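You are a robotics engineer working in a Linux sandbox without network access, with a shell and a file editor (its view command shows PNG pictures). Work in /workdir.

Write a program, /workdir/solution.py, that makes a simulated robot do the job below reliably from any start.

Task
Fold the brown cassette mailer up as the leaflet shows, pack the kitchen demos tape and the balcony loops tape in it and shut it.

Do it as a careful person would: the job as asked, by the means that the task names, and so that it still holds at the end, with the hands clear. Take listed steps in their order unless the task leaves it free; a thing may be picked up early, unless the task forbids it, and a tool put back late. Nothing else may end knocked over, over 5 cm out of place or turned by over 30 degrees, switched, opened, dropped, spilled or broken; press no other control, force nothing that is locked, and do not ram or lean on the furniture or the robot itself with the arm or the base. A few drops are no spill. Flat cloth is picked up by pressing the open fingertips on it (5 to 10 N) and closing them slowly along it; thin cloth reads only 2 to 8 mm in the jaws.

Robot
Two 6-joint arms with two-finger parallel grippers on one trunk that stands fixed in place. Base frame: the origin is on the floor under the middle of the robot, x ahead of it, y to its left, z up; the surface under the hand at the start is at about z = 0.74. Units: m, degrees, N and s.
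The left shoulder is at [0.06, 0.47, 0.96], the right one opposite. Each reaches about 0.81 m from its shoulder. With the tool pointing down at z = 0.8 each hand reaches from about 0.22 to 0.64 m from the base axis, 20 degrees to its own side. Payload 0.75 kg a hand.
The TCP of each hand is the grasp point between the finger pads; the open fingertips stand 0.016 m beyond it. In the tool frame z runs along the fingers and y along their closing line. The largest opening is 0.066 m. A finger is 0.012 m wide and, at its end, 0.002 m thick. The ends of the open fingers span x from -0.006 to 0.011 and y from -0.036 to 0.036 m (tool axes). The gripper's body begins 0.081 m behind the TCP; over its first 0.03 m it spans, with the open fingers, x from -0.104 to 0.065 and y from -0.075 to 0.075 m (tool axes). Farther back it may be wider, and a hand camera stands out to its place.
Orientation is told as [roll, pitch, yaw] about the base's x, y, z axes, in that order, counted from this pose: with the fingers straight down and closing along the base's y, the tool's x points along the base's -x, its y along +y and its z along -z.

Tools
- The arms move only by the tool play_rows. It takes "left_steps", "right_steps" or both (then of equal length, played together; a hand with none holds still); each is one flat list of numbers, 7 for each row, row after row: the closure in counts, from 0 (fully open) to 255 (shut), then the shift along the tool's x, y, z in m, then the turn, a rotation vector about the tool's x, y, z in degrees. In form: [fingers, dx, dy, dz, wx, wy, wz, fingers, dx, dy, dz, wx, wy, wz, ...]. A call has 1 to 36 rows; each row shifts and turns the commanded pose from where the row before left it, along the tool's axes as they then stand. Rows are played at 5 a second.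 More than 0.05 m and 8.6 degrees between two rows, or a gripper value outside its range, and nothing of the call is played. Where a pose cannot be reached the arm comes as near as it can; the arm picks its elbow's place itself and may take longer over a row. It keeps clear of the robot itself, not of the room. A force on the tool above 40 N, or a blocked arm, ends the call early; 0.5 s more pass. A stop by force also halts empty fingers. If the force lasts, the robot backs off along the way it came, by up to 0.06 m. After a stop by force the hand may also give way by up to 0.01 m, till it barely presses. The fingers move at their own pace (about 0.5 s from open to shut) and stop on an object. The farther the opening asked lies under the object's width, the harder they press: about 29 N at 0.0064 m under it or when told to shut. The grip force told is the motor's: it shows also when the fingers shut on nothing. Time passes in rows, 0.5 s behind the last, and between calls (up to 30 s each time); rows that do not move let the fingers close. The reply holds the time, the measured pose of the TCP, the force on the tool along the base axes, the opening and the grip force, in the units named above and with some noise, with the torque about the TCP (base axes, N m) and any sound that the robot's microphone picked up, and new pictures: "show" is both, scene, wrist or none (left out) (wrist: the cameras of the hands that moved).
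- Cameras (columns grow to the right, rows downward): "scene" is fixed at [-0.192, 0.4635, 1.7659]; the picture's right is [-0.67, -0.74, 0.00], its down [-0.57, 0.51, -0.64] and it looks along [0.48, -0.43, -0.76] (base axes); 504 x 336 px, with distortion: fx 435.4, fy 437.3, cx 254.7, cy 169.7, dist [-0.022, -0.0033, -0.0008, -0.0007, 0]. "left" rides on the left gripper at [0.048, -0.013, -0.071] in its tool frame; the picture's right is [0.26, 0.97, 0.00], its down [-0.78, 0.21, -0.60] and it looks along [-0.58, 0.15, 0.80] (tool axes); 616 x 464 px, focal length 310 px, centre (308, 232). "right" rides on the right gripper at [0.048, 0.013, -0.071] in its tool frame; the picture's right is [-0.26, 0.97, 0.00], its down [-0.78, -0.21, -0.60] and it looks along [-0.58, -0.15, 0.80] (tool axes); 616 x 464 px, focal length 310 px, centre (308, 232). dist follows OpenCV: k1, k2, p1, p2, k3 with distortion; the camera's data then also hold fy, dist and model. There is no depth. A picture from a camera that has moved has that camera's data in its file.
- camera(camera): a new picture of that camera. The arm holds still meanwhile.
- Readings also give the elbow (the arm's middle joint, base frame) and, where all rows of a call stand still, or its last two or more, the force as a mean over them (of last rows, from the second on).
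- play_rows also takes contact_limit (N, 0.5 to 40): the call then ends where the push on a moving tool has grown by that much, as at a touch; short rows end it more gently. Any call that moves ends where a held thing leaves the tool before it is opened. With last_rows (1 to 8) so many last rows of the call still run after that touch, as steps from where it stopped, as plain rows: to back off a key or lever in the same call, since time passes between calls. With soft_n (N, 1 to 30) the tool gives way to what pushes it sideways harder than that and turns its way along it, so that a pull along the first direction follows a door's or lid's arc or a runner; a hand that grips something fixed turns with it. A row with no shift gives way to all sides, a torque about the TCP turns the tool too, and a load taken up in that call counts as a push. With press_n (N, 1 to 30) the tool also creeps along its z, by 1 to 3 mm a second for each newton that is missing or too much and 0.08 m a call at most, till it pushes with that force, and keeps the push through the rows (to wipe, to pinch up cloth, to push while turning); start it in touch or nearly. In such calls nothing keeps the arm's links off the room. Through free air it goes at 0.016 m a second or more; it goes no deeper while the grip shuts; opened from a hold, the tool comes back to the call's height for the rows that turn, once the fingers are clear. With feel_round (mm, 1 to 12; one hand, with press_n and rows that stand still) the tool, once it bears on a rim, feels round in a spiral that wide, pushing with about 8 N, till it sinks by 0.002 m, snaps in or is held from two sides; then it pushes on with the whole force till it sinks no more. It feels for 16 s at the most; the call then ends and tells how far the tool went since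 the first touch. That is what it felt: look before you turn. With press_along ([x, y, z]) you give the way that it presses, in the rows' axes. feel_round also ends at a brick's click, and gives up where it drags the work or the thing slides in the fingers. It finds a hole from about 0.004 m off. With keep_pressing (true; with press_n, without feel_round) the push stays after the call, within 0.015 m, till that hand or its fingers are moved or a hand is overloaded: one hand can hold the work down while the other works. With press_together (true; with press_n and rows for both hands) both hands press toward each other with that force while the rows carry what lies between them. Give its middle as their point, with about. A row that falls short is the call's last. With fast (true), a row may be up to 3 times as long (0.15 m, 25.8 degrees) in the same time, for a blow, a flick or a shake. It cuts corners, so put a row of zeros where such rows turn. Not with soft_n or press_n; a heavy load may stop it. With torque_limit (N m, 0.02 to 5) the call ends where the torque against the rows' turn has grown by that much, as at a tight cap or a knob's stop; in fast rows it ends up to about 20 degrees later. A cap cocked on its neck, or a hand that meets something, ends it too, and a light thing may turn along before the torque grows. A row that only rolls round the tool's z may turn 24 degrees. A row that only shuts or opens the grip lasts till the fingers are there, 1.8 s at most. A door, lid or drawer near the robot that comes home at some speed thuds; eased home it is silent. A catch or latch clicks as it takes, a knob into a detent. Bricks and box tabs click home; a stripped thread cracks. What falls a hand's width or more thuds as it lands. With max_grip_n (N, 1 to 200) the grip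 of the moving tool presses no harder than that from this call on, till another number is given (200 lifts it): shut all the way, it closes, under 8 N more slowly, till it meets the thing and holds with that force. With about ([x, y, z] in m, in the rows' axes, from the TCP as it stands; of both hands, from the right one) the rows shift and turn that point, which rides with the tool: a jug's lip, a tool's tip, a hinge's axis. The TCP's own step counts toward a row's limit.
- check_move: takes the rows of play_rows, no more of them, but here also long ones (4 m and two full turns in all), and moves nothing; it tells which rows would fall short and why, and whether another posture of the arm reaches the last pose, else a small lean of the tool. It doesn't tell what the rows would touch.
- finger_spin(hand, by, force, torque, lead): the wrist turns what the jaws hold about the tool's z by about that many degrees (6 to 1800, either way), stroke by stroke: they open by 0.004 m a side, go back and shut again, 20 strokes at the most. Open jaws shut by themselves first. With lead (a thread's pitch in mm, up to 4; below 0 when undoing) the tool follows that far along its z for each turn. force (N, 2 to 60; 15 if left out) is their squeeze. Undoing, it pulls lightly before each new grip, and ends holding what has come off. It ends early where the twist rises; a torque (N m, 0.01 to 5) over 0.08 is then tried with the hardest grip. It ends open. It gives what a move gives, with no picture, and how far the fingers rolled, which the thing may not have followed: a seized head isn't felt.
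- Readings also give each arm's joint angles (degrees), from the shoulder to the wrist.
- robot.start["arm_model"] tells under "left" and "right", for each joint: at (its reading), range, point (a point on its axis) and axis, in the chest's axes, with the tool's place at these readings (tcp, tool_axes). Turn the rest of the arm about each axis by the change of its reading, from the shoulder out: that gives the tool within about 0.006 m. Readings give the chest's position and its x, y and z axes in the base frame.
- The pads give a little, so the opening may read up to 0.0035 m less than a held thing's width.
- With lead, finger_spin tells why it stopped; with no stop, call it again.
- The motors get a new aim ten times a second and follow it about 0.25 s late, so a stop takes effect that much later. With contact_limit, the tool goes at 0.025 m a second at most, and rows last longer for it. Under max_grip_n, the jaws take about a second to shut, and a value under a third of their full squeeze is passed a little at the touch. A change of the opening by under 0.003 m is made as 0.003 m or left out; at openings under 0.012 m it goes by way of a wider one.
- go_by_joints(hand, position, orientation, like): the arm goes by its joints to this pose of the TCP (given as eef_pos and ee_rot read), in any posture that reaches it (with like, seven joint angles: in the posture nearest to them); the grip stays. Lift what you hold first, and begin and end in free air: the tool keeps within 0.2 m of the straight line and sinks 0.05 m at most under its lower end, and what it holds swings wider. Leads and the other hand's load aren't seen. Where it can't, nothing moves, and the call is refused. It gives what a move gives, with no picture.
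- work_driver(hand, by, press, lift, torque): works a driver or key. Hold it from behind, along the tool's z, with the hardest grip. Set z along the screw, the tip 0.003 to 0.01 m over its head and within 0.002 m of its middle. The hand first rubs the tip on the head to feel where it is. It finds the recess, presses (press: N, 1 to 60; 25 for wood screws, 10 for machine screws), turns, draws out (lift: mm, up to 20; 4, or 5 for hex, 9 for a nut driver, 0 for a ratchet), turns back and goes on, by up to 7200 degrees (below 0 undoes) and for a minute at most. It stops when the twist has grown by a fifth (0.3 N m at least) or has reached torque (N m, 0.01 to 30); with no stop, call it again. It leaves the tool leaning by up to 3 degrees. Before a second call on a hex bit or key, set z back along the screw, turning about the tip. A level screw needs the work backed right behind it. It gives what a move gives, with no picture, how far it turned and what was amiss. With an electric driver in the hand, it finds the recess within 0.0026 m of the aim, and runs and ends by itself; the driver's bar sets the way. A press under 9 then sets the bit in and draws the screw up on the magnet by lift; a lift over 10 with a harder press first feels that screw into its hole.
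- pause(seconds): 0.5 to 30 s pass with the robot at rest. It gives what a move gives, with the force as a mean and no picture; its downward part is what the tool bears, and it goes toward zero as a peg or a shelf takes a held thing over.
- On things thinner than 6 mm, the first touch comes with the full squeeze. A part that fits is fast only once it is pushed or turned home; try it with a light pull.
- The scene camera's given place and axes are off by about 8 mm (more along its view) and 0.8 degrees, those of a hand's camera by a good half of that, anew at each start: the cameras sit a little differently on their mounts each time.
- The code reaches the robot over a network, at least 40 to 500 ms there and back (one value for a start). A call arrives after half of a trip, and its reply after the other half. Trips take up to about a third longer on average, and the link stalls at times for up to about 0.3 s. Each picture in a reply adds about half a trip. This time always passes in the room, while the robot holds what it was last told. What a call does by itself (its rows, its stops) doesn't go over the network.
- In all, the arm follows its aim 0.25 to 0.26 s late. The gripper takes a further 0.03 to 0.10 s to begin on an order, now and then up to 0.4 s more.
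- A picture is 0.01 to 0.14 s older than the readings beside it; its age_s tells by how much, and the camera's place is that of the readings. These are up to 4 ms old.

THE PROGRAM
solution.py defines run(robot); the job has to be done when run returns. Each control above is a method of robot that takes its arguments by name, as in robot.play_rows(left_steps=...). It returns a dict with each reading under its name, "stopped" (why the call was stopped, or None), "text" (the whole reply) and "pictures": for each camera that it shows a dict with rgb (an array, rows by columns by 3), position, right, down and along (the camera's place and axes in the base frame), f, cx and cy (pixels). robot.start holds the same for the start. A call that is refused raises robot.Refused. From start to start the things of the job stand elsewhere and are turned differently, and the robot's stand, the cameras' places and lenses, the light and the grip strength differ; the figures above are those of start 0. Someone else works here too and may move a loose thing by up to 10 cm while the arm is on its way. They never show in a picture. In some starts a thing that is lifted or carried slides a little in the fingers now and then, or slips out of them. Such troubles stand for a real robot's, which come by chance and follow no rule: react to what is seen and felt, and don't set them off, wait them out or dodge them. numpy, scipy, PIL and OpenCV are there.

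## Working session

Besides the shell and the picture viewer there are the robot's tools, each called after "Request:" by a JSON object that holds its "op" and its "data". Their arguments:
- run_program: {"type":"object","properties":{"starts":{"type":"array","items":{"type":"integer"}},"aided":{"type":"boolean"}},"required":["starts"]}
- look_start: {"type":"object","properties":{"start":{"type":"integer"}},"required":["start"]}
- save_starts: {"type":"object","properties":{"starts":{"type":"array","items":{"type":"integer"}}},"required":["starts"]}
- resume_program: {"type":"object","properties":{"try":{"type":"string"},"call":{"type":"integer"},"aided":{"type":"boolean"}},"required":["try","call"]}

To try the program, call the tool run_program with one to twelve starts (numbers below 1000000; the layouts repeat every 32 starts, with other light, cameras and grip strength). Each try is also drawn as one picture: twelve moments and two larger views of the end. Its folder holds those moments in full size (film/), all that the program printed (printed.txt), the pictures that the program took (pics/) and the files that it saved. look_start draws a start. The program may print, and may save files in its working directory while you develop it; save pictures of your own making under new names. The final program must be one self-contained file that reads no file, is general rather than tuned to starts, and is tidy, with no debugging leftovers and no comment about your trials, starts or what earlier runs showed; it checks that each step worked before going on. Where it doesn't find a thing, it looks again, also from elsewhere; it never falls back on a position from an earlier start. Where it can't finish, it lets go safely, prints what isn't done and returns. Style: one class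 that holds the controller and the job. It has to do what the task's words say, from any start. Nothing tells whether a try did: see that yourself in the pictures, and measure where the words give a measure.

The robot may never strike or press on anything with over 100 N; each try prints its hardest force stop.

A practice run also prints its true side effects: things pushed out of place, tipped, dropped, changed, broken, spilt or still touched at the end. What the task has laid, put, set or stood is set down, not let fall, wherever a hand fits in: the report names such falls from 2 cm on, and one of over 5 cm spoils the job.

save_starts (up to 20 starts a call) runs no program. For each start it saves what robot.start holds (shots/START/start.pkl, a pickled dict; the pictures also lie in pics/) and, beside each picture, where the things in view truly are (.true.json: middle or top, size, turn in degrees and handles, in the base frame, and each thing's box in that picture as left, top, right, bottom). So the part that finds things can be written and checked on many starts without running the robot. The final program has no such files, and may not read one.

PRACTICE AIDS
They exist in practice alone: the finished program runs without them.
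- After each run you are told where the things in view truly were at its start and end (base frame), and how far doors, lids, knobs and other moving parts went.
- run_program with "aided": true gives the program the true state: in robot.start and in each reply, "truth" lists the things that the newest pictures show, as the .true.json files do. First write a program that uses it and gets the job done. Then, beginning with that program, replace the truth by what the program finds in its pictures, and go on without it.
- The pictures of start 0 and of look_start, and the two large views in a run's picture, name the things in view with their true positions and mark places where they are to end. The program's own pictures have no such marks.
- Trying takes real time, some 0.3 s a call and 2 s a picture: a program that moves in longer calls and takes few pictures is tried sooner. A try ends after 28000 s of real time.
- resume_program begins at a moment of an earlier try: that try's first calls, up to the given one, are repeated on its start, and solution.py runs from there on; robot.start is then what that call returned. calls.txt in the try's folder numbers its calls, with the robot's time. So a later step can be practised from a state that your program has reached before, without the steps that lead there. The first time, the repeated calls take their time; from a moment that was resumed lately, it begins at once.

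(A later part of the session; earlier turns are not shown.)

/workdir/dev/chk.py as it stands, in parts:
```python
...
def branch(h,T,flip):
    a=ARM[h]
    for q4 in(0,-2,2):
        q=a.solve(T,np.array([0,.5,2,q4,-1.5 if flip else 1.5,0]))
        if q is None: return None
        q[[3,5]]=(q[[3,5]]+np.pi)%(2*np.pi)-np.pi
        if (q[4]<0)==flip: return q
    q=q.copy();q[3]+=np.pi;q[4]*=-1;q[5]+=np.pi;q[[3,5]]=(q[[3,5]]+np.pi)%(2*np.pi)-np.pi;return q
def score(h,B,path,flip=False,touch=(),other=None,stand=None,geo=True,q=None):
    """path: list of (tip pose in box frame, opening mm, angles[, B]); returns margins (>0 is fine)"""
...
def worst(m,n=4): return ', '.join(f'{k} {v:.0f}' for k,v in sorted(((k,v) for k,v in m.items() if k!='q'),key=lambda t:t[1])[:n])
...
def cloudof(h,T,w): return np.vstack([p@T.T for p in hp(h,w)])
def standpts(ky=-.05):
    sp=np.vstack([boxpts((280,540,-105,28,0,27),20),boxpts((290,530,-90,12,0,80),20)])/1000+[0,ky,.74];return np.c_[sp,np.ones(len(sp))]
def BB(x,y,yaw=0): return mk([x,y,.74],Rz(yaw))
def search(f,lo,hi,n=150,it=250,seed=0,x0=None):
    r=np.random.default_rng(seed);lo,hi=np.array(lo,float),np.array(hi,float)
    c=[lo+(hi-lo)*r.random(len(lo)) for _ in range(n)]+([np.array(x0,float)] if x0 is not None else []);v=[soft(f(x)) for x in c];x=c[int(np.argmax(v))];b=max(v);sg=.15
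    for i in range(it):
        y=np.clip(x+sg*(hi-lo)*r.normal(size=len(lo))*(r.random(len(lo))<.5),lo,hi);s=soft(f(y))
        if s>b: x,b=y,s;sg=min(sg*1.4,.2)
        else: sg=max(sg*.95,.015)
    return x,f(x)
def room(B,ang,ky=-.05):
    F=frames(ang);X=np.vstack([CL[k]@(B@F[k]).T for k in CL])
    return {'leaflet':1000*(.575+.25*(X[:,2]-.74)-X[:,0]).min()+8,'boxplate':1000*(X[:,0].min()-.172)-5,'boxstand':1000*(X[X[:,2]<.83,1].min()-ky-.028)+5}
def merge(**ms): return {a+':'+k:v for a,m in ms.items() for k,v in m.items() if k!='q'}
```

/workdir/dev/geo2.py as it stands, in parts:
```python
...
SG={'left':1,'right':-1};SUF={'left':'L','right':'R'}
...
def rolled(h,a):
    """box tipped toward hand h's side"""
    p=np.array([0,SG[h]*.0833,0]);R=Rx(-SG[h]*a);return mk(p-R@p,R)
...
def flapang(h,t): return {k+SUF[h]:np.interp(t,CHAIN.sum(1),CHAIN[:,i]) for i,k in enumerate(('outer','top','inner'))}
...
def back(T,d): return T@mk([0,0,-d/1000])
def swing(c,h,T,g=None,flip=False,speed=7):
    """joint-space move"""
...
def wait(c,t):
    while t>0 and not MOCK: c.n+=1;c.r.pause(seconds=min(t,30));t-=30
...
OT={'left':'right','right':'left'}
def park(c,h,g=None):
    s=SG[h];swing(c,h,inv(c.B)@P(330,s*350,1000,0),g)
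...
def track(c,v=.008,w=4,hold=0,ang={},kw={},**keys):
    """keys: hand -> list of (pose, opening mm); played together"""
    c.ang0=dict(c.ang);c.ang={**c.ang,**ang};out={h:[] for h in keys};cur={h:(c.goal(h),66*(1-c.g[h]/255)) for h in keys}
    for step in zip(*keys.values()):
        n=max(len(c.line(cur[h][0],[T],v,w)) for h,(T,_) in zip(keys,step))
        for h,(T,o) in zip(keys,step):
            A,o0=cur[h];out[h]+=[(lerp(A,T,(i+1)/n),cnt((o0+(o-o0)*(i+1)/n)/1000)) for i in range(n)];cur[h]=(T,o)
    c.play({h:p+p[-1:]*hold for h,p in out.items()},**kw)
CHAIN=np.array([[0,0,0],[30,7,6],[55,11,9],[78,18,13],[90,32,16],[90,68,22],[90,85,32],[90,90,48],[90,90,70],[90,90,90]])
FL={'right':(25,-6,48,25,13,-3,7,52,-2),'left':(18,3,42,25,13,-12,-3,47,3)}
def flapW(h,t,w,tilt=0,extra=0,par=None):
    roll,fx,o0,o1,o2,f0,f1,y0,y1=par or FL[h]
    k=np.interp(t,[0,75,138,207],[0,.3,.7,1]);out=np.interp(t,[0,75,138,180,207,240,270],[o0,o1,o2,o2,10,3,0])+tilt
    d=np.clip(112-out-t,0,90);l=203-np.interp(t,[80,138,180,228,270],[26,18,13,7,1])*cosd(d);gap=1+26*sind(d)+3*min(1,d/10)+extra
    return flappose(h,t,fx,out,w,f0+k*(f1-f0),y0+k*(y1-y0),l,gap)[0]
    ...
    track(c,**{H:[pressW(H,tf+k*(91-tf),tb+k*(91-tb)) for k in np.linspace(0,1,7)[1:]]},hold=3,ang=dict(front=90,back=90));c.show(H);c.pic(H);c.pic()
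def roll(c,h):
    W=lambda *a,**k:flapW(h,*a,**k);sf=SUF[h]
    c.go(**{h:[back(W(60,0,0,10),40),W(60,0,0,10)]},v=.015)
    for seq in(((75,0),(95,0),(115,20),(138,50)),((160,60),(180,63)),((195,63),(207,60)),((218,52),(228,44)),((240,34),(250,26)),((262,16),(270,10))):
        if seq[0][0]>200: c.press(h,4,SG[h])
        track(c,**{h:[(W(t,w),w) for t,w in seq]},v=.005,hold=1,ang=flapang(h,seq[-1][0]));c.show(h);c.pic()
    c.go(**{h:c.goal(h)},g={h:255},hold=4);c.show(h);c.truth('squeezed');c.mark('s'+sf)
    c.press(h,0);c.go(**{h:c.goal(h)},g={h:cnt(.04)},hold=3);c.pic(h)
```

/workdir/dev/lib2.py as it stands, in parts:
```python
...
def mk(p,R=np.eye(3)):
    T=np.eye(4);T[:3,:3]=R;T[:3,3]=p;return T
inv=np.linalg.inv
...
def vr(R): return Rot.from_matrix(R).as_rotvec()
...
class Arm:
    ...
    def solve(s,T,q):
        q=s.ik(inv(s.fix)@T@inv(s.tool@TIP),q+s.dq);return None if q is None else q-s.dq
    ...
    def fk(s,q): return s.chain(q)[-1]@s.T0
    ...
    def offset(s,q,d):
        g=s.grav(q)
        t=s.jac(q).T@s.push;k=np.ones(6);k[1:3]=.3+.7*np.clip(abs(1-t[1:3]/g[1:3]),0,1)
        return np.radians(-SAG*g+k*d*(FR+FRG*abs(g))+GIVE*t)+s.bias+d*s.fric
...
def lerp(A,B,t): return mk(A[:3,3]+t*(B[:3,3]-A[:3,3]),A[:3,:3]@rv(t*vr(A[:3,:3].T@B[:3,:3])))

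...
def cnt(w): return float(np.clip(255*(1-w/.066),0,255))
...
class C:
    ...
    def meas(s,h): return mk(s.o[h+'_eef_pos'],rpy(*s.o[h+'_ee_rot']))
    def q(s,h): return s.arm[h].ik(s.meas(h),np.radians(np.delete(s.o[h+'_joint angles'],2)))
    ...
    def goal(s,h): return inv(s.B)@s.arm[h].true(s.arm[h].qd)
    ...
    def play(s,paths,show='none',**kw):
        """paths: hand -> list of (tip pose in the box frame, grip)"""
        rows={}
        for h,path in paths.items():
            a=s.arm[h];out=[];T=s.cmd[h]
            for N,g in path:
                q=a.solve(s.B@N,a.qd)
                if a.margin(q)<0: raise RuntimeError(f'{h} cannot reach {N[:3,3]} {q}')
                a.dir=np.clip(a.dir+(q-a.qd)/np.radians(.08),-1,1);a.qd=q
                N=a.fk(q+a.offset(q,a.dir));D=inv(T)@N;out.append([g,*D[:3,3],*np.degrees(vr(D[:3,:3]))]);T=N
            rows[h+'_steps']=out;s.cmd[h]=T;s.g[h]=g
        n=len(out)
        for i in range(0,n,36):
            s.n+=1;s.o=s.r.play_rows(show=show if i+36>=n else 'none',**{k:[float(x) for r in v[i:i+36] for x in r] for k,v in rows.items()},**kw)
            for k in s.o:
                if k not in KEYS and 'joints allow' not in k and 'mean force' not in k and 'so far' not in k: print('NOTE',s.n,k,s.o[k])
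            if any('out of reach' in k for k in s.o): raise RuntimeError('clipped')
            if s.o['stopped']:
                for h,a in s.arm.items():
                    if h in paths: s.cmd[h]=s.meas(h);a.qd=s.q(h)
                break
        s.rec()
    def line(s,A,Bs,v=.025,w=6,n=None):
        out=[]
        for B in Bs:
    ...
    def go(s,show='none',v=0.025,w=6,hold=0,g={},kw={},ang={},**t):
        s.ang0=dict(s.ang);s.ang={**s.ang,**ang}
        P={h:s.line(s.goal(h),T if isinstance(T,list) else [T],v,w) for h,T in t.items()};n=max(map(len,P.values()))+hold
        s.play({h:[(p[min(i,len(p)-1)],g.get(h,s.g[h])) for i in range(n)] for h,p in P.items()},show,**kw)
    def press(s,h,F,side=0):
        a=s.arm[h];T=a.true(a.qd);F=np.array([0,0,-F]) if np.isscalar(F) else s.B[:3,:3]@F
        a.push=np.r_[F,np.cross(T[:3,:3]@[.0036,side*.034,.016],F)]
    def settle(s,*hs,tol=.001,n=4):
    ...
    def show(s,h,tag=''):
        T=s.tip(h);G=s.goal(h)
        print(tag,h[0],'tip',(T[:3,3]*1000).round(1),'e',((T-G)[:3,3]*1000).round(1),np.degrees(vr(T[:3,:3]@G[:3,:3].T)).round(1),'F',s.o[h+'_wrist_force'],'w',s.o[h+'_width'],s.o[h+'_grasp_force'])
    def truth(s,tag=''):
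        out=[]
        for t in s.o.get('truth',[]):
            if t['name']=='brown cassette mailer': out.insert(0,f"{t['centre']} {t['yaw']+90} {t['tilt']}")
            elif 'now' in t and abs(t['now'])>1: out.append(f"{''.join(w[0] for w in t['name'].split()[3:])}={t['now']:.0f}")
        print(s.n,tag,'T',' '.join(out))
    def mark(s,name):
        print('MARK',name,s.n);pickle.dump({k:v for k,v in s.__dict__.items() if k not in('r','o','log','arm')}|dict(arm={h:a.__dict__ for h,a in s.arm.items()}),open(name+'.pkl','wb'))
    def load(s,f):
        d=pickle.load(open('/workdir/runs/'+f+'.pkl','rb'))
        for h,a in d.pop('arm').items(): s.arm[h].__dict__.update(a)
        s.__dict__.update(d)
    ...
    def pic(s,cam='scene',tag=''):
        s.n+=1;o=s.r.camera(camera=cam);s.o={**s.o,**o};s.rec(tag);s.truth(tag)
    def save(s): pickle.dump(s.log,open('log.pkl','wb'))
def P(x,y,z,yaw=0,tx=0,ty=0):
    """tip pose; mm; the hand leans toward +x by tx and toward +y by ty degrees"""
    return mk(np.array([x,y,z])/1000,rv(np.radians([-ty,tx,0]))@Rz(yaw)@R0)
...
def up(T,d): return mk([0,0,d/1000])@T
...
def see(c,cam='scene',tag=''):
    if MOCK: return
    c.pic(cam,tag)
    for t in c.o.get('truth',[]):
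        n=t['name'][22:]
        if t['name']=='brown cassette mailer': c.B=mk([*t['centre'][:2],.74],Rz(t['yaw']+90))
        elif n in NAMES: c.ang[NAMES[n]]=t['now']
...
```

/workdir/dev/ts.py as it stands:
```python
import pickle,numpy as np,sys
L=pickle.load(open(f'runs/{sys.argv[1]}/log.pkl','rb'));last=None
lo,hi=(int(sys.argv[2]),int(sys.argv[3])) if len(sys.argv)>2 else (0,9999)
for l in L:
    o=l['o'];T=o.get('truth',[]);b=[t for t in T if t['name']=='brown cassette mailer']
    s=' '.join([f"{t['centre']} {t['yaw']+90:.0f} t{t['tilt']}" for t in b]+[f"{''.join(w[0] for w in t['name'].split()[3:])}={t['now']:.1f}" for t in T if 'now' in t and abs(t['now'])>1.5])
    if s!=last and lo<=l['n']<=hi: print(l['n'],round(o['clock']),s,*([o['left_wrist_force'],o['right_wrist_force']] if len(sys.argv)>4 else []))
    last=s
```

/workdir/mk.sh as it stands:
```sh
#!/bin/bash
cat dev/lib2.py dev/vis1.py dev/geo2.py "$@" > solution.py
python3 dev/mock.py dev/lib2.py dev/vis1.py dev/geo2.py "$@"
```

View /workdir/m.png

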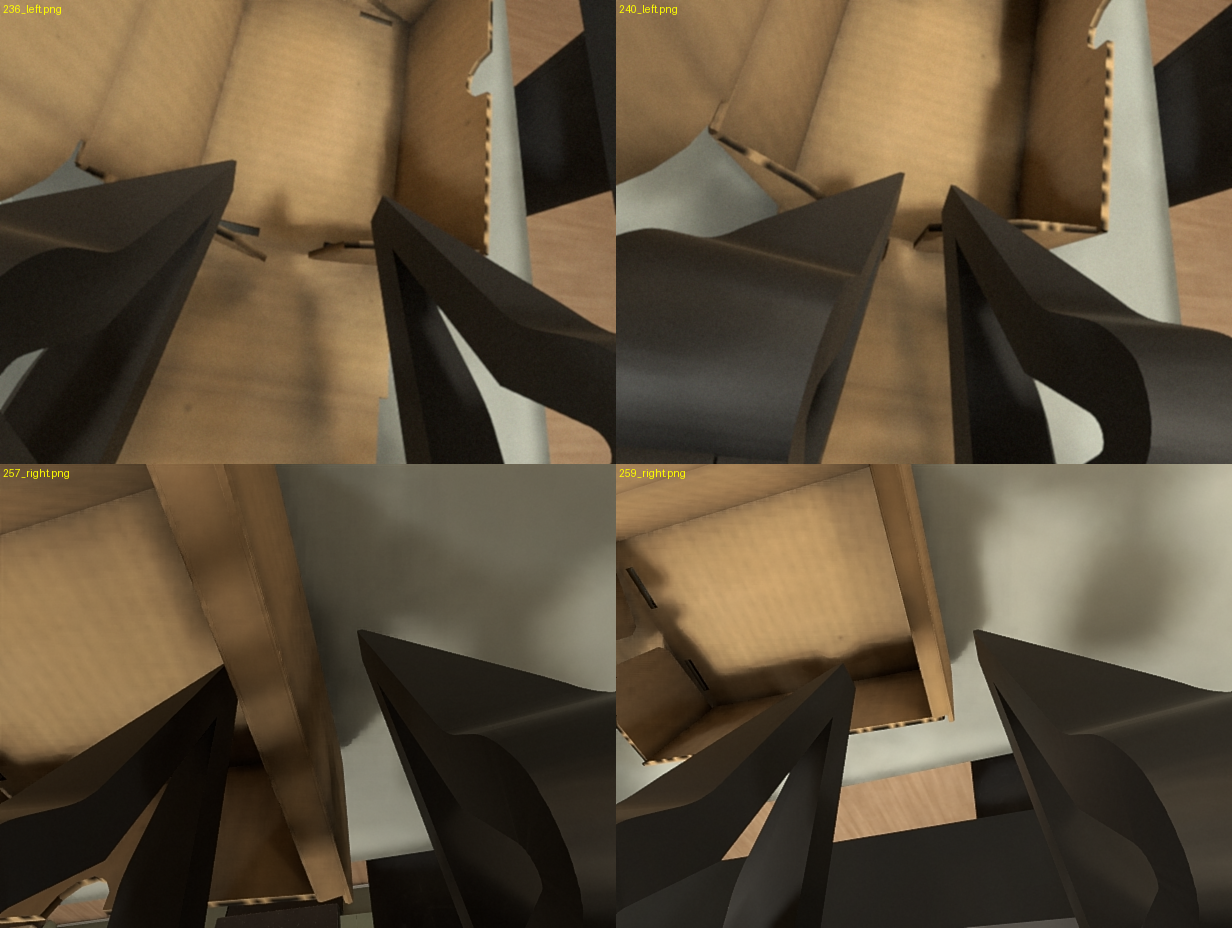

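```bash
cd /workdir; python3 - <<'E'
import pickle,re
L=pickle.load(open('runs/036_start2/log.pkl','rb'))
for l in L:
    t=l['o']['text']
    m=re.findall(r'[^\n]*(?:click|sound|thud|heard)[^\n]*',t)
    if m: print(l['n'],m)
E
tail -22 runs/036_start2/calls.txt | cut -c1-200; python3 dev/ts.py 036_start2 170 184 | cut -c1-150
```

```text
193 739.4 s play_rows
194 739.6 s camera
195 739.9 s camera
196 742.0 s play_rows
197 747.3 s play_rows
198 747.5 s camera
199 750.1 s play_rows
200 750.3 s camera
201 752.4 s play_rows
202 752.6 s camera
203 754.4 s play_rows
204 754.6 s camera
205 756.9 s play_rows
206 757.1 s camera
207 759.2 s play_rows
208 759.4 s camera
209 761.4 s play_rows
210 762.9 s play_rows
211 763.1 s camera
212 764.6 s play_rows
213 764.8 s camera
214 765.1 s camera
171 675 [0.345, 0.194, 0.742] -5 t0 fw=87.7 lfe=83.0 lbe=74.9 bw=68.7 rfe=83.3 rbe=77.1
172 680 [0.339, 0.134, 0.778] -5 t25 fw=87.6 lfe=83.0 low=23.2 lbe=74.9 lwt=1.8 bw=68.8 rfe=83.2 rbe=77.1
173 686 [0.339, 0.134, 0.778] -5 t25 fw=87.6 lfe=83.0 low=23.3 lbe=74.9 lwt=1.6 bw=68.8 rfe=83.2 rbe=77.1
174 688 [0.339, 0.133, 0.778] -5 t25 fw=87.6 lfe=82.9 low=23.4 lbe=74.9 bw=68.8 rfe=83.2 rbe=77.1
175 692 [0.335, 0.128, 0.741] -6 t0 riw=11.9 fw=88.4 lfe=82.9 rwt=12.8 row=50.9 low=10.3 rbe=77.1 rfe=85.1 lbe=74.9 bw=68.8
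176 696 [0.336, 0.128, 0.741] -5 t0 riw=11.9 fw=88.5 rwt=51.0 lfe=82.9 row=90.5 rfe=90.1 rbe=95.3 low=10.3 lbe=74.9 bw=68.8
177 696 [0.336, 0.128, 0.741] -5 t0 riw=11.9 fw=88.5 lfe=82.9 rbe=95.4 low=10.3 lbe=74.9 bw=68.8
179 722 [0.337, 0.127, 0.741] -5 t0 fw=88.3 lfe=82.9 low=10.3 lbe=74.8 rbe=77.2 bw=68.8
180 723 [0.337, 0.127, 0.741] -5 t0 fw=88.3 lfe=82.9 low=10.3 lbe=74.8 bw=68.8 rbe=77.2
181 723 [0.337, 0.127, 0.741] -5 t0 fw=88.3 lfe=82.9 low=10.3 lbe=74.8 rwt=29.9 bw=68.8 row=51.3 rbe=77.2
182 725 [0.338, 0.125, 0.742] -5 t0 fw=79.9 lfe=82.9 low=10.2 lbe=74.8 rwt=29.9 bw=68.9 row=51.1 rbe=77.2
183 726 [0.338, 0.126, 0.741] -5 t0 fw=78.4 lfe=82.9 low=10.0 lbe=74.8 rwt=29.9 bw=68.9 row=51.1 rbe=77.2
184 728 [0.338, 0.126, 0.741] -5 t0 rwt=29.9 lfe=82.9 row=51.1 rbe=77.2 fw=78.4 lbe=74.8 low=10.0
```

```bash
cd /workdir; python3 - <<'E'
s=open('dev/lib2.py').read()
s=s.replace("""                    if h in paths: s.cmd[h]=s.meas(h);a.qd=s.q(h)
                break""","""                    if h in paths: s.cmd[h]=s.meas(h);a.qd=s.q(h)
                if 'left the tool' in s.o['stopped']:
                    import re;k=i+int(re.search(r'in row (\\d+)',s.o['text']).group(1))
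                    return s.play({h:p[min(k,n-1):] for h,p in paths.items()},show,**kw)
                break""")
open('dev/lib2.py','w').write(s)
E
cat >> dev/geo2.py <<'E'
def SIDE(h,x=-15,z=36,fore=28): return P(x,SG[h]*80,z,180,-fore)
def unpress(c,H):
    c.press(H,0);T=c.goal(H);c.go(**{H:[up(T,15),up(back(T,50),50)]},kw=dict(max_grip_n=200))
def seat(c,h):
    T=P(-5,SG[h]*80,61,90*SG[h],-5,SG[h]*15);swing(c,h,up(T,30),255);c.go(**{h:up(T,5)},hold=1);c.settle(h);c.go(**{h:T},v=.003);c.press(h,14);c.go(**{h:T},hold=3);c.show(h);c.pic()
    wait(c,30);c.press(h,0);c.go(**{h:up(T,50)});c.pic()
def holdside(c,H,**k):
    T=SIDE(H,**k);swing(c,H,up(T,60),cnt(.035));c.go(**{H:up(T,35)},hold=1);c.settle(H);c.go(**{H:T},v=.012);c.go(**{H:T},g={H:255},hold=2);c.show(H);c.side=T
def flap2(c,h):
    H=OT[h];roll=15;TH=c.side;W=lambda *a,**k:flapW(h,*a,**k);t0=c.ang['outer'+SUF[h]]
    c.go(**{H:[rolled(H,roll*k)@TH for k in(.5,1)]},v=.01,w=3);c.truth('rolled')
    T=rolled(H,roll)@W(t0,0,roll+t0,6);A=mk([0,SG[h]*.04,.018])@T
    swing(c,h,up(A,60),255);c.go(**{h:[A,T]},v=.015,hold=1);c.truth('under')
    c.press(H,8);ks=np.linspace(0,1,7)
    track(c,**{H:[(rolled(H,roll*(1-k))@TH,0) for k in ks],h:[(rolled(H,roll*(1-k))@W(t0+(75-t0)*k,0,(roll+t0)*(1-k)),0) for k in ks]},ang=flapang(h,75));c.truth('75');c.show(H);c.show(h)
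E
sed -i 's/^def roll(c,h):/def roll(c,h,enter=True):/; s/^    c.go(\*\*{h:\[back(W(60,0,0,10),40)/    if enter: c.go(**{h:[back(W(60,0,0,10),40)/' dev/geo2.py
cat > dev/e20.py <<'E'
def run(robot):
    c=C(robot);c.load('036_start2/c')
    try:
        unpress(c,'left');c.go(right=up(c.goal('right'),30));see(c);park(c,'left',255);seat(c,'right');see(c);c.mark('a')
        holdside(c,'right');flap2(c,'left');c.mark('b');roll(c,'left',False);c.go(left=back(c.goal('left'),70));c.pic('left');c.pic();c.mark('c')
    finally: c.save()
E
./mk.sh dev/e20.py
```

```text
 line [148, 4] 40 rows: r rail-flap -12@13, r d405-flap -7@22
 line [148, 4] 2 rows: r rail-wingR -0@1
 line [148, 4] 4 rows: r rail-wingR -0@0
 line [151, 5] 40 rows: r rail-flap -4@6
 line [151, 5] 3 rows: r plate -22@2
 line [151, 5] 3 rows: r finger-fearR -0@0, r finger-topR -0@0, r finger-innerR -0@0, r plate -22@0
 line [154, 5] 6 rows: r finger-fearR -2@2, r finger-outerR -4@3, r finger-topR -4@3, r finger-innerR -3@0, r plate -27@5
 line [156, 5] 24 rows: r plate -27@0, l joint5 -2@23
 line [156, 5] 8 rows: l joint5 -11@6, r plate -27@0
 line [158, 5] 13 rows: l joint5 -10@0, l finger-innerL -0@9, r finger-fearR -3@5, r finger-outerR -3@4, r finger-topR -4@4, r finger-innerR -3@9, r plate -27@0
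 line [141, 5] 16 rows: l rail-flap -11@9, r finger-fearR -0@0, r finger-topR -0@0, r finger-innerR -0@0, r plate -22@0
 line [141, 5] 9 rows: l cam-wingL -17@7, r finger-fearR -0@0, r finger-topR -0@0, r finger-innerR -0@0, r plate -22@0
 line [141, 5] 6 rows: l cam-wingL -17@2, r finger-fearR -0@0, r finger-topR -0@0, r finger-innerR -0@0, r plate -22@0
 line [141, 5] 5 rows: l cam-lid -0@3, l cam-wingL -17@1, r finger-fearR -0@0, r finger-topR -0@0, r finger-innerR -0@0, r plate -22@0
 line [141, 5] 5 rows: l cam-lid -2@1, l finger-bearL -3@3, l cam-wingL -17@1, r finger-fearR -0@0, r finger-topR -0@0, r finger-innerR -0@0, r plate -22@0
 line [141, 5] 4 rows: l wrist-flap -0@2, l finger-bearL -4@1, l cam-wingL -17@1, r finger-fearR -0@0, r finger-topR -0@0, r finger-innerR -0@0, r plate -22@0
 line [142, 5] 5 rows: l wrist-flap -0@0, l finger-fearL -3@0, l finger-bearL -2@0, l finger-outerL -1@0, l finger-topL -1@0, l finger-innerL -1@0, l cam-wingL -16@0, r finger-fearR -0@0, r finger-topR -0@0, r finger-innerR -0@0, r plate -22@0
 line [143, 5] 4 rows: l wrist-flap -0@0, l cam-wingL -16@0, r finger-fearR -0@0, r finger-topR -0@0, r finger-innerR -0@0, r plate -22@0
 line [5] 3 rows: l wrist-flap -0@1, l cam-wingL -16@0, r finger-fearR -0@0, r finger-topR -0@0, r finger-innerR -0@0, r plate -22@0
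```

```bash
cd /workdir; cat dev/t26.py
```

```text
exec(open('/workdir/dev/t25.py').read().split("if __name__==")[0]+open('/workdir/dev/t25.py').read().split("if __name__==")[0][:0]) if 0 else None
src=open('/workdir/dev/t25.py').read();exec(src[:src.rindex("if __name__")])
fl=int(sys.argv[1]);h='left';base={**DONE('R'),**EARS('L')}
for seed in(0,1):
    x,m=search(lambda p:side(p,h,fl,base,10),[.33,.1,-20,0,20,-22,25,10,8,-25,-5,-50,-6],[.39,.2,25,40,50,5,55,40,25,20,15,50,6],20,380,seed,[.35,.143,8,15,42,-6,35,21,17,-18,5,40,-5] if fl==1 else [.34,.17,8,25,28,-6,35,21,15,-18,5,40,-3])
    print(fl,x.round(3).tolist(),worst(m,7),flush=True)
```

```bash
cd /workdir; cat dev/t25.py | head -30; cat > dev/t27.py <<'E'
exec(open('/workdir/dev/chk.py').read())
BASE=dict(front=86,back=87,fearR=90,bearR=90,fearL=88,bearL=88,outerR=90,topR=90,innerR=90)
def SIDE(h,x,z,fore,yaw): return P(x,SG[h]*80,z,yaw,-fore)
def f(p,yaw):
    bx,by,byaw,hx,hf,*par=p;B=BB(bx,by,byaw);h='left';H='right';roll=15;par=(roll,*par);TH=SIDE(H,hx,38,hf,yaw)
    Rl=rolled(H,roll);ms={}
    ms['H']=score(H,B,[(TH,30,{**BASE,'outerL':10}),(TH,10,{**BASE,'outerL':10},B@Rl)],touch=('fearR','bearR','outerR','topR','innerR'),stand=standpts(-.08))
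    path=[(flapW(h,10,0,25,6,par),0,{**BASE,'outerL':10},B@Rl),(flapW(h,45,0,10,0,par),0,{**BASE,**flapang(h,45)})]+[(flapW(h,t,w,par=par),w,{**BASE,**flapang(h,t)}) for t,w in((75,0),(115,20),(138,50),(180,63),(207,60),(240,34),(270,10))]
    ms['h']=score(h,B,path,touch=('fearL','bearL','outerL','topL','innerL','base'),other=cloudof(H,B@TH,10))
    ms['room']=room(B,BASE,-.08);return merge(**ms)
yaw=int(sys.argv[1])
for seed in(0,1):
    x,m=search(lambda p:f(p,yaw),[.31,.09,-25,-25,10,-25,30,15,8,-25,-10,-40,-6],[.39,.2,25,15,50,5,55,40,25,25,25,50,6],20,300,seed,[.345,.126,0,0,38,-10,42,25,13,5,10,10,0])
    print(yaw,x.round(3).tolist(),worst(m,7),flush=True)
E
time (python3 dev/t27.py 0 & python3 dev/t27.py 180; wait)
```

```text
exec(open('/workdir/dev/t23.py').read().split("if __name__")[0])
def side(p,h,fl,base,roll):
    x,y,yaw,gy,lean,fx,o0,o1,o2,f0,f1,y0,y1=p;H=OT[h];B=BB(x,y,yaw);ang=dict(front=88,back=75,**base);T=HOLD(H,gy,lean,fl);Rl=rolled(H,roll);T0=HOLD(H,gy,lean,fl,78);a0={**ang,'front':78}
    sub={'outer'+SUF[H]:max(roll,base.get('outer'+SUF[H],0))};Q=BB(.345,.195,-6) if h=='right' else B
    hold=score(H,B,[(back(T0,50),30,a0,Q),(T0,30,a0,Q),(T,3,ang),(T,3,{**ang,**sub},B@Rl)],False,('front',),stand=ST)
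    fp=[]
    for t,w in((10,0),(35,0),(65,0),(138,50),(180,56),(207,56),(228,34),(270,10)):
        k=np.interp(t,[10,65,138,207],[0,.3,.7,1]);out=np.interp(t,[10,65,138,180,207,240,270],[o0,o1,o2,o2,10,3,0])
        Tw,a=flappose(h,t,fx,out,w,f0+k*(f1-f0),y0+k*(y1-y0));fp.append((Tw,w,{**ang,**a,**EARS(SUF[h],90)})+((B@rolled(H,roll*{10:.85,35:.46}.get(t,0)),)))
    fp.append((back(Tw,50),20,fp[-1][2]))
    tch=tuple(k+SUF[h] for k in('outer','top','inner','fear','bear'))
    w0=score(h,B,fp[:1],False,tch,other=cloudof(H,B@Rl@T,3),stand=ST)
    w=score(h,B,fp[1:],False,tch,other=cloudof(H,B@T,3),stand=ST,q=w0.get('q'))
    return merge(h=hold,w0=w0,w=w,r=room(B@Rl,{**ang,**sub},-.05 if h=='left' else -.2))
if __name__=='__main__':
  h=sys.argv[1];base,roll,fl={'right':({**EARS('L'),**EARS('R')},25,-1),'left':({**DONE('R'),**EARS('L')},14,1)}[h]
  for seed in(0,1):
    x,m=search(lambda p:side(p,h,fl,base,roll),[.33,.09,-20,0,20,-22,25,10,8,-25,-5,-50,-6],[.39,.17,20,40,45,5,55,40,25,20,15,50,6],20,380,seed,[.335,.11,-13,25,30,-8,44,19,17,5,2,10,0] if h=='right' else [.347,.143,8,18,39,-6,35,21,17,-18,5,40,-5])
    print(h,x.round(3).tolist(),worst(m,7),flush=True)
180 [0.356, 0.1, -18.109, -25.0, 14.598, -11.354, 39.209, 16.433, 9.719, -15.378, -7.342, 50.0, 6.0] h:other -5, h:cam-wingL -5, H:plate -3, h:joint5 6, H:finger-front 8, h:rail-flap 9, h:wrist-flap 11
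0 [0.375, 0.091, -11.734, -21.444, 39.737, -11.645, 30.007, 15.0, 9.926, -10.504, -3.246, 50.0, 6.0] H:finger-front -1, h:cam-wingL 1, h:other 3, h:joint5 10, H:joint1 13, H:stand 13, h:rail-flap 18
0 [0.384, 0.124, -25.0, -25.0, 28.178, -5.713, 52.659, 34.714, 20.734, 9.852, -10.0, 16.494, -6.0] h:joint5 -14, h:cam-wingL -13, H:stretch -6, H:joint1 -6, h:other -5, h:wrist-flap -1, h:arm 1
180 [0.39, 0.122, -25.0, -24.948, 20.344, -14.982, 54.956, 39.257, 15.987, -19.221, -10.0, -35.619, -6.0] h:joint5 -14, h:cam-wingL -10, h:other -7, H:stretch -4, H:joint1 -3, H:plate -3, H:finger-front 4
real	0m33.389s
user	1m5.305s
sys	0m0.164s
```

```bash
cd /workdir; python3 - <<'E'
s=open('dev/t27.py').read()
s=s.replace("""    ms['h']=score(h,B,path,touch=('fearL','bearL','outerL','topL','innerL','base'),other=cloudof(H,B@TH,10))""","""    tc=('fearL','bearL','outerL','topL','innerL','base');ms['h']=score(h,B,path[:6],touch=tc,other=cloudof(H,B@TH,10));ms['h2']=score(h,B,path[6:],touch=tc,q=ms['h'].get('q'))""")
s=s.replace("[.31,.09,-25,-25,10,-25,30,15,8,-25,-10,-40,-6],[.39,.2,25,15,50,5,55,40,25,25,25,50,6],20,300,seed,[.345,.126,0,0,38,-10,42,25,13,5,10,10,0]","[.33,.11,-15,-25,10,-12,35,20,12,-25,-10,-40,-4],[.36,.14,10,15,50,5,55,40,25,25,25,60,4],10,350,seed,[.345,.126,-5,-12 if yaw else -5,15 if yaw else 35,-8,42,22,13,-8,8,50,2]")
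open('dev/t27.py','w').write(s)
E
time (python3 dev/t27.py 0 & python3 dev/t27.py 180; wait)
```

```text
180 [0.36, 0.14, -15.0, -25.0, 10.0, 2.705, 35.0, 33.665, 20.167, 25.0, -10.0, -33.154, -4.0] h2:joint5 -25, h2:cam-wingL -14, h:cam-wingL -10, h2:wrist-flap -9, h2:arm -6, H:stretch 1, h:joint5 1
0 [0.36, 0.14, -15.0, -25.0, 18.33, 3.253, 35.053, 26.261, 18.881, 25.0, -10.0, -10.094, -4.0] h2:joint5 -25, h2:cam-wingL -14, h2:wrist-flap -10, h:cam-wingL -10, h2:arm -6, h:joint5 -3, H:joint1 2
0 [0.36, 0.14, -15.0, 6.586, 36.497, 2.561, 53.998, 24.06, 13.555, 5.449, -10.0, -40.0, -4.0] h2:joint5 -25, h2:cam-wingL -14, h:cam-wingL -10, h2:wrist-flap -9, h:joint5 -7, h2:arm -5, H:joint1 -0
180 [0.36, 0.14, -15.0, 10.658, 18.256, 2.634, 46.894, 29.168, 18.92, 22.414, -10.0, -11.996, -4.0] h2:joint5 -25, h2:cam-wingL -14, h:cam-wingL -10, h2:wrist-flap -9, h2:arm -5, h:joint5 -3, H:joint1 1
real	0m34.052s
user	1m7.012s
sys	0m0.098s
```

```bash
cd /workdir; python3 - <<'E'
src=open('dev/t27.py').read();exec(src[:src.index("yaw=int")])
for p in([.345,.126,-5,-5,35,-8,42,22,13,-8,8,50,2],[.345,.126,-5,-5,35,-8,35,18,13,-10,0,50,4],[.36,.11,-12,-5,35,-12,30,15,10,-10,-3,50,4]):
    print(worst(f(p,0),6))
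    B=BB(*p[:3]);q=None
    for t,w in((10,0),(45,0),(75,0),(138,50),(180,63),(207,60),(240,34),(270,10)):
        T=B@flapW('left',t,w,par=(15,*p[5:]));q=branch('left',T,False) if q is None else ARM['left'].solve(T,q);print(t,np.degrees(q).round(),(T[:3,0]).round(2))
E
```

```text
h2:joint5 -62, h:joint5 -50, h:other -2, H:joint1 11, h2:finger-front 11, H:stand 13
10 [  3.  34. 124.  57.  49. 177.] [ 0.68  0.49 -0.55]
45 [ 11.  20. 127.  45.  45. 192.] [ 0.78  0.49 -0.39]
75 [ 23.  13. 124.  32.  44. 210.] [ 0.85  0.46 -0.26]
138 [ 39.  12. 121.  15.  38. 220.] [ 0.98  0.2  -0.01]
180 [ 41.  17. 122.  14.  30. 213.] [1.   0.05 0.07]
207 [ 43.  20. 121.   6.  26. 215.] [ 0.99 -0.04  0.13]
240 [ 46.  25. 118.  -6.  30. 228.] [ 0.99 -0.05  0.14]
270 [ 46.  26. 118. -11.  30. 232.] [ 0.99 -0.05  0.14]
h:joint5 -2, h2:cam-wingL 2, h:other 3, h:cam-wingL 9, H:joint1 11, H:stand 13
10 [   6.   33.  123.   48.   46. -172.] [ 0.67  0.54 -0.51]
45 [  13.   20.  124.   36.   47. -157.] [ 0.77  0.52 -0.38]
75 [  24.   14.  120.   26.   49. -143.] [ 0.83  0.48 -0.28]
138 [  37.   15.  116.   18.   46. -142.] [ 0.97  0.21 -0.12]
180 [  39.   19.  117.   18.   39. -150.] [ 1.    0.07 -0.06]
207 [  41.   23.  116.   14.   36. -151.] [ 1.   -0.02 -0.01]
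240 [  43.   27.  112.    4.   39. -140.] [ 1.   -0.02 -0.  ]
270 [  43.   29.  112.    0.   39. -138.] [ 1.   -0.02  0.  ]
h:other 1, h2:cam-wingL 2, h:joint5 6, h:cam-wingL 9, H:joint1 10, h2:joint5 11
10 [  11.   36.  111.   37.   51. -161.] [ 0.74  0.49 -0.46]
45 [  17.   25.  112.   27.   53. -152.] [ 0.83  0.44 -0.35]
75 [  26.   21.  109.   20.   56. -142.] [ 0.89  0.38 -0.26]
138 [  38.   21.  106.   14.   55. -145.] [ 0.99  0.09 -0.14]
180 [  39.   25.  106.   14.   49. -153.] [ 0.99 -0.05 -0.09]
207 [  39.   28.  107.   15.   45. -159.] [ 0.99 -0.14 -0.06]
240 [  42.   32.  103.    6.   46. -150.] [ 0.99 -0.14 -0.06]
270 [  42.   33.  103.    2.   46. -147.] [ 0.99 -0.14 -0.05]
```

```bash
cd /workdir; python3 - <<'E'
s=open('dev/geo2.py').read()
s=s.replace("def SIDE(h,x=-15,z=36,fore=28): return P(x,SG[h]*80,z,180,-fore)","def SIDE(h,x=-5,z=38,fore=35): return P(x,SG[h]*80,z,0,-fore)")
s=s.replace("T=P(-5,SG[h]*80,61,90*SG[h],-5,SG[h]*15);swing(c,h,up(T,30),255);","T=P(-10,SG[h]*78.5,61.5,180,-7,SG[h]*8);c.go(**{h:up(T,30)},g={h:255});")
s=s.replace("'left':(18,3,42,25,13,-12,-3,47,3)","'left':(15,-12,30,15,10,-10,-3,50,4)")
s=s.replace("""def flap2(c,h):""","def flap2(c,h,B1):").replace("""    c.go(**{H:[rolled(H,roll*k)@TH for k in(.5,1)]},v=.01,w=3);c.truth('rolled')""","""    D=inv(c.B)@B1;c.go(**{H:[rolled(H,roll*k)@TH for k in(.5,1)]+[up(rolled(H,roll)@TH,2),D@up(rolled(H,roll)@TH,2),D@rolled(H,roll)@TH]},v=.01,w=3);c.B=B1;c.truth('rolled')""")
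s=s.replace("""T=SIDE(H,**k);swing(c,H,up(T,60),cnt(.035));""","""T=SIDE(H,**k);c.go(**{H:mk([-.04,SG[H]*.1,.08])@c.goal(H)});swing(c,H,mk([-.02,SG[H]*.1,.08])@T,cnt(.035));""")
open('dev/geo2.py','w').write(s)
E
sed -i "s/flap2(c,'left')/flap2(c,'left',BB(.36,.11,-12))/" dev/e20.py; ./mk.sh dev/e20.py
```

```text
 line [151, 5] 3 rows: r finger-fearR -0@0, r finger-topR -0@0, r finger-innerR -0@0
 line [154, 5] 11 rows: r finger-fearR -0@3, r finger-outerR -3@3, r finger-topR -3@3, r finger-innerR -3@0
 line [158, 5] 13 rows: r finger-fearR -0@12, r finger-outerR -3@4, r finger-topR -3@4, r finger-innerR -3@10
 line [141, 5] 17 rows: l rail-flap -3@8, r finger-fearR -0@0, r finger-topR -0@0, r finger-innerR -0@0
 line [141, 5] 8 rows: l cam-wingL -1@6, r finger-fearR -0@0, r finger-topR -0@0, r finger-innerR -0@0
 line [141, 5] 7 rows: l cam-wingL -5@5, l rail-other -9@3, r finger-fearR -0@0, r finger-topR -0@0, r finger-innerR -0@0, r rail-other -10@3
 line [141, 5] 5 rows: l cam-wingL -6@3, l rail-other -16@3, r finger-fearR -0@0, r finger-topR -0@0, r finger-innerR -0@0, r rail-other -16@3
 line [141, 5] 5 rows: l cam-wingL -6@3, l rail-other -17@1, r finger-fearR -0@0, r finger-topR -0@0, r finger-innerR -0@0, r rail-other -18@1
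 line [141, 5] 4 rows: l cam-wingL -7@2, l rail-other -15@0, r finger-fearR -0@0, r finger-topR -0@0, r finger-innerR -0@0, r rail-other -15@0
 line [142, 5] 5 rows: l finger-fearL -2@0, l finger-outerL -1@0, l finger-topL -1@0, l finger-innerL -1@0, l cam-wingL -7@0, l rail-other -9@0, r finger-fearR -0@0, r finger-topR -0@0, r finger-innerR -0@0, r rail-other -10@0
 line [143, 5] 4 rows: l cam-wingL -7@0, l rail-other -9@0, r finger-fearR -0@0, r finger-topR -0@0, r finger-innerR -0@0, r rail-other -10@0
 line [5] 3 rows: l cam-wingL -9@1, l rail-other -11@0, r finger-fearR -0@0, r finger-topR -0@0, r finger-innerR -0@0, r rail-other -11@0
```

```bash
cd /workdir; python3 - <<'E'
s=open('dev/geo2.py').read()
s=s.replace("""        if seq[0][0]>200: c.press(h,4,SG[h])
""","""        if seq[0][0]==195 and not enter: letgo(c,OT[h])
        if seq[0][0]>200: c.press(h,4,SG[h])
""")
s+='''def letgo(c,H):
    c.press(H,0);T=c.goal(H);c.go(**{H:T},g={H:cnt(.03)},hold=1);c.go(**{H:[back(T,45),mk([0,SG[H]*.07,.02])@back(T,45)]})
'''
open('dev/geo2.py','w').write(s)
E
./mk.sh dev/e20.py | cut -c1-150 | tail -8
```

```text
 line [161, 140, 5] 5 rows: l cam-wingL -1@0
 line [142, 5] 7 rows: l cam-wingL -5@5
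 line [142, 5] 5 rows: l cam-wingL -6@3
 line [142, 5] 5 rows: l cam-wingL -6@3
 line [142, 5] 4 rows: l cam-wingL -7@2
 line [143, 5] 5 rows: l finger-fearL -2@0, l finger-outerL -1@0, l finger-topL -1@0, l finger-innerL -1@0, l cam-wingL -7@0
 line [144, 5] 4 rows: l cam-wingL -7@0
 line [5] 3 rows: l cam-wingL -9@1
```

Request:
{"op": "resume_program", "data": {"try": "036_start2", "call": 214, "aided": true}}

```text
start 2: the program crashed; ended at 813 s after 15 calls; force stops 0; side effects: tape mailer right roll is still touched; picture: runs/037_start2/film.png
truly, at the start (base frame, m): brown cassette mailer middle [0.336, 0.035, 0.741], turned -94.0 degrees; kitchen demos tape middle [0.395, -0.265, 0.784], turned -97.0 degrees; brown cassette mailer inside top [0.34, 0.035, 0.743], turned -94.0 degrees; balcony loops tape middle [0.386, -0.344, 0.784], turned -97.0 degrees; tape stand middle [0.39, -0.304, 0.753], turned -97.0 degrees; brown cassette mailer front wall middle [0.255, 0.041, 0.741], turned to 0.0 degrees (shut 90.0, open 0.0); brown cassette mailer right inner wall middle [0.324, -0.141, 0.741], turned to 0.0 degrees (shut 90.0, open 0.0); brown cassette mailer right front ear middle [0.249, -0.062, 0.741], turned to -0.0 degrees (shut 90.0, open 0.0); brown cassette mailer right wall top middle [0.326, -0.109, 0.741], turned to 0.0 degrees (shut 90.0, open 0.0); brown cassette mailer right outer wall middle [0.328, -0.077, 0.741], turned to -0.0 degrees (shut 90.0, open 0.0); brown cassette mailer back wall middle [0.417, 0.03, 0.741], turned to -0.0 degrees (shut 90.0, open 0.0); brown cassette mailer left front ear middle [0.263, 0.144, 0.741], turned to -0.0 degrees (shut 90.0, open 0.0); brown cassette mailer right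 back ear middle [0.409, -0.073, 0.741], turned to 0.0 degrees (shut 90.0, open 0.0); brown cassette mailer left outer wall middle [0.344, 0.148, 0.741], turned to -0.0 degrees (shut 90.0, open 0.0); brown cassette mailer left wall top middle [0.346, 0.18, 0.741], turned to 0.0 degrees (shut 90.0, open 0.0); brown cassette mailer left back ear middle [0.423, 0.133, 0.741], turned to 0.0 degrees (shut 90.0, open 0.0)
truly, at the end (base frame, m): brown cassette mailer middle [0.339, 0.127, 0.741], turned -95.0 degrees; brown cassette mailer inside top [0.343, 0.126, 0.743], turned -95.0 degrees; balcony loops tape middle [0.386, -0.344, 0.784], turned -97.0 degrees; brown cassette mailer right wall top middle [0.332, 0.047, 0.8], turned to 80.6 degrees (shut 90.0, open 0.0); brown cassette mailer right inner wall middle [0.332, 0.051, 0.772], turned to 98.6 degrees (shut 90.0, open 0.0); brown cassette mailer right outer wall middle [0.332, 0.043, 0.771], turned to 89.8 degrees (shut 90.0, open 0.0); brown cassette mailer right lid wing middle [0.387, 0.029, 0.851], turned to 0.0 degrees (shut 90.0, open 0.0); brown cassette mailer front wall middle [0.287, 0.131, 0.77], turned to 90.0 degrees (shut 90.0, open 0.0); brown cassette mailer lid middle [0.395, 0.122, 0.85], turned to -0.1 degrees (shut 90.0, open 0.0); brown cassette mailer back wall middle [0.393, 0.122, 0.771], turned to 88.0 degrees (shut 90.0, open 0.0); brown cassette mailer left front ear middle [0.317, 0.211, 0.769], turned to 83.2 degrees (shut 90.0, open 0.0); brown cassette mailer left back ear middle [0.378, 0.21, 0.77], turned to 73.8 degrees (shut 90.0, open 0.0); brown cassette mailer left outer wall middle [0.349, 0.238, 0.746], turned to 9.6 degrees (shut 90.0, open 0.0); brown cassette mailer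 left wall top middle [0.352, 0.27, 0.752], turned to 1.1 degrees (shut 90.0, open 0.0); brown cassette mailer left inner wall middle [0.355, 0.301, 0.758], turned to 1.1 degrees (shut 90.0, open 0.0); mailer leaflet middle [0.743, 0.005, 0.873], turned -94.0 degrees
truly, parts that move: brown cassette mailer front wall turns from 90 (shut) to 0 (open) degrees: 0 at the start, 0 to 91.2 on the way, 90 at the end; brown cassette mailer right inner wall turns from 90 (shut) to 0 (open) degrees: 0 at the start, 0 to 108.6 on the way, 98.6 at the end; brown cassette mailer right front ear turns from 90 (shut) to 0 (open) degrees: -0 at the start, -0 to 90.1 on the way, 89.5 at the end; brown cassette mailer right wall top turns from 90 (shut) to 0 (open) degrees: 0 at the start, 0 to 99.5 on the way, 80.6 at the end; brown cassette mailer right outer wall turns from 90 (shut) to 0 (open) degrees: -0 at the start, -0 to 90.5 on the way, 89.8 at the end; brown cassette mailer back wall turns from 90 (shut) to 0 (open) degrees: -0 at the start, -0 to 88 on the way, 88 at the end; brown cassette mailer left front ear turns from 90 (shut) to 0 (open) degrees: -0 at the start, -0 to 84.3 on the way, 83.2 at the end; brown cassette mailer right back ear turns from 90 (shut) to 0 (open) degrees: 0 at the start, 0 to 95.9 on the way, 89.5 at the end
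217  T [0.339, 0.126, 0.741] -5.0 0 rwt=79 riw=101 row=90 rbe=89 lbe=74 lfe=83 fw=90 liw=1
NOTE 225 heard click, click
 r tip [ -9.5 -78.9  61.6] e [ 0.5 -0.4  0.1] [ 0.2 -0.1 -0. ] F [-1.8, -2.8, 13.4] w 0.0 23.1
227  T [0.339, 0.126, 0.741] -5.0 0 rwt=80 riw=99 row=90 fw=90 bw=88 lfe=83 lbe=74 low=10 lwt=1 liw=1
Traceback (most recent call last):
  File "solution.py", line 441, in run
    unpress(c,'left');c.go(right=up(c.goal('right'),30));see(c);park(c,'left',255);seat(c,'right');see(c);c.mark('a')
                                                                                   ~~~~^^^^^^^^^^^
  File "solution.py", line 426, in seat
    wait(c,30);c.press(h,0);c.go(**{h:up(T,50)});c.pic()
                            ~~~~^^^^^^^^^^^^^^^^
  File "solution.py", line 131, in go
    s.play({h:[(p[min(i,len(p)-1)],g.get(h,s.g[h])) for i in range(n)] for h,p in P.items()},show,**kw)
    ~~~~~~^^^^^^^^^^^^^^^^^^^^^^^^^^^^^^^^^^^^^^^^^^^^^^^^^^^^^^^^^^^^^^^^^^^^^^^^^^^^^^^^^^^^^^^^^^^^^
  File "solution.py", line 110, in play
    s.n+=1;s.o=s.r.play_rows(show=show if i+36>=n else 'none',**{k:[float(x) for r in v[i:i+36] for x in r] for k,v in rows.items()},**kw)
               ~~~~~~~~~~~~~^^^^^^^^^^^^^^^^^^^^^^^^^^^^^^^^^^^^^^^^^^^^^^^^^^^^^^^^^^^^^^^^^^^^^^^^^^^^^^^^^^^^^^^^^^^^^^^^^^^^^^^^^^^^^^
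Refused: row 1 steps farther than a row can; nothing moved
```

```bash
cd /workdir; python3 - <<'E'
s=open('dev/lib2.py').read()
old=s[s.index("                N=a.fk(q+a.offset(q,a.dir));D=inv(T)@N;out.append"):s.index("        n=len(out)\n")]
new="""                out.append(a.fk(q+a.offset(q,a.dir)))
            rows[h]=[T]+out;s.cmd[h]=out[-1];s.g[h]=g
        steps={h+'_steps':[] for h in paths};src=[]
        for i in range(len(out)):
            D=[inv(v[i])@v[i+1] for v in rows.values()];k=int(max(max(np.linalg.norm(d[:3,3])/.045,np.degrees(np.linalg.norm(vr(d[:3,:3])))/8.3) for d in D))+1
            for h,v in rows.items():
                for j in range(k):
                    d=inv(lerp(v[i],v[i+1],j/k))@lerp(v[i],v[i+1],(j+1)/k);steps[h+'_steps'].append([paths[h][i][1],*d[:3,3],*np.degrees(vr(d[:3,:3]))])
            src+=[i]*k
        rows=steps;out=src
"""
s=s.replace(old,new).replace("return s.play({h:p[min(k,n-1):] for h,p in paths.items()},show,**kw)","return s.play({h:p[src[min(k,n-1)]:] for h,p in paths.items()},show,**kw)")
open('dev/lib2.py','w').write(s)
s=open('dev/geo2.py').read()
s=s.replace("T=P(-10,SG[h]*78.5,61.5,180,-7,SG[h]*8)","T=P(-5,SG[h]*77.5,61.5,180,-7,SG[h]*8)").replace("c.press(h,14);c.go(**{h:T},hold=3);c.show(h);c.pic()\n    wait(c,30);","c.press(h,24);c.go(**{h:T},hold=3);c.show(h);c.pic()\n    wait(c,30);c.pic();")
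open('dev/geo2.py','w').write(s)
E
./mk.sh dev/e20.py | wc -l
```

```text
14
```

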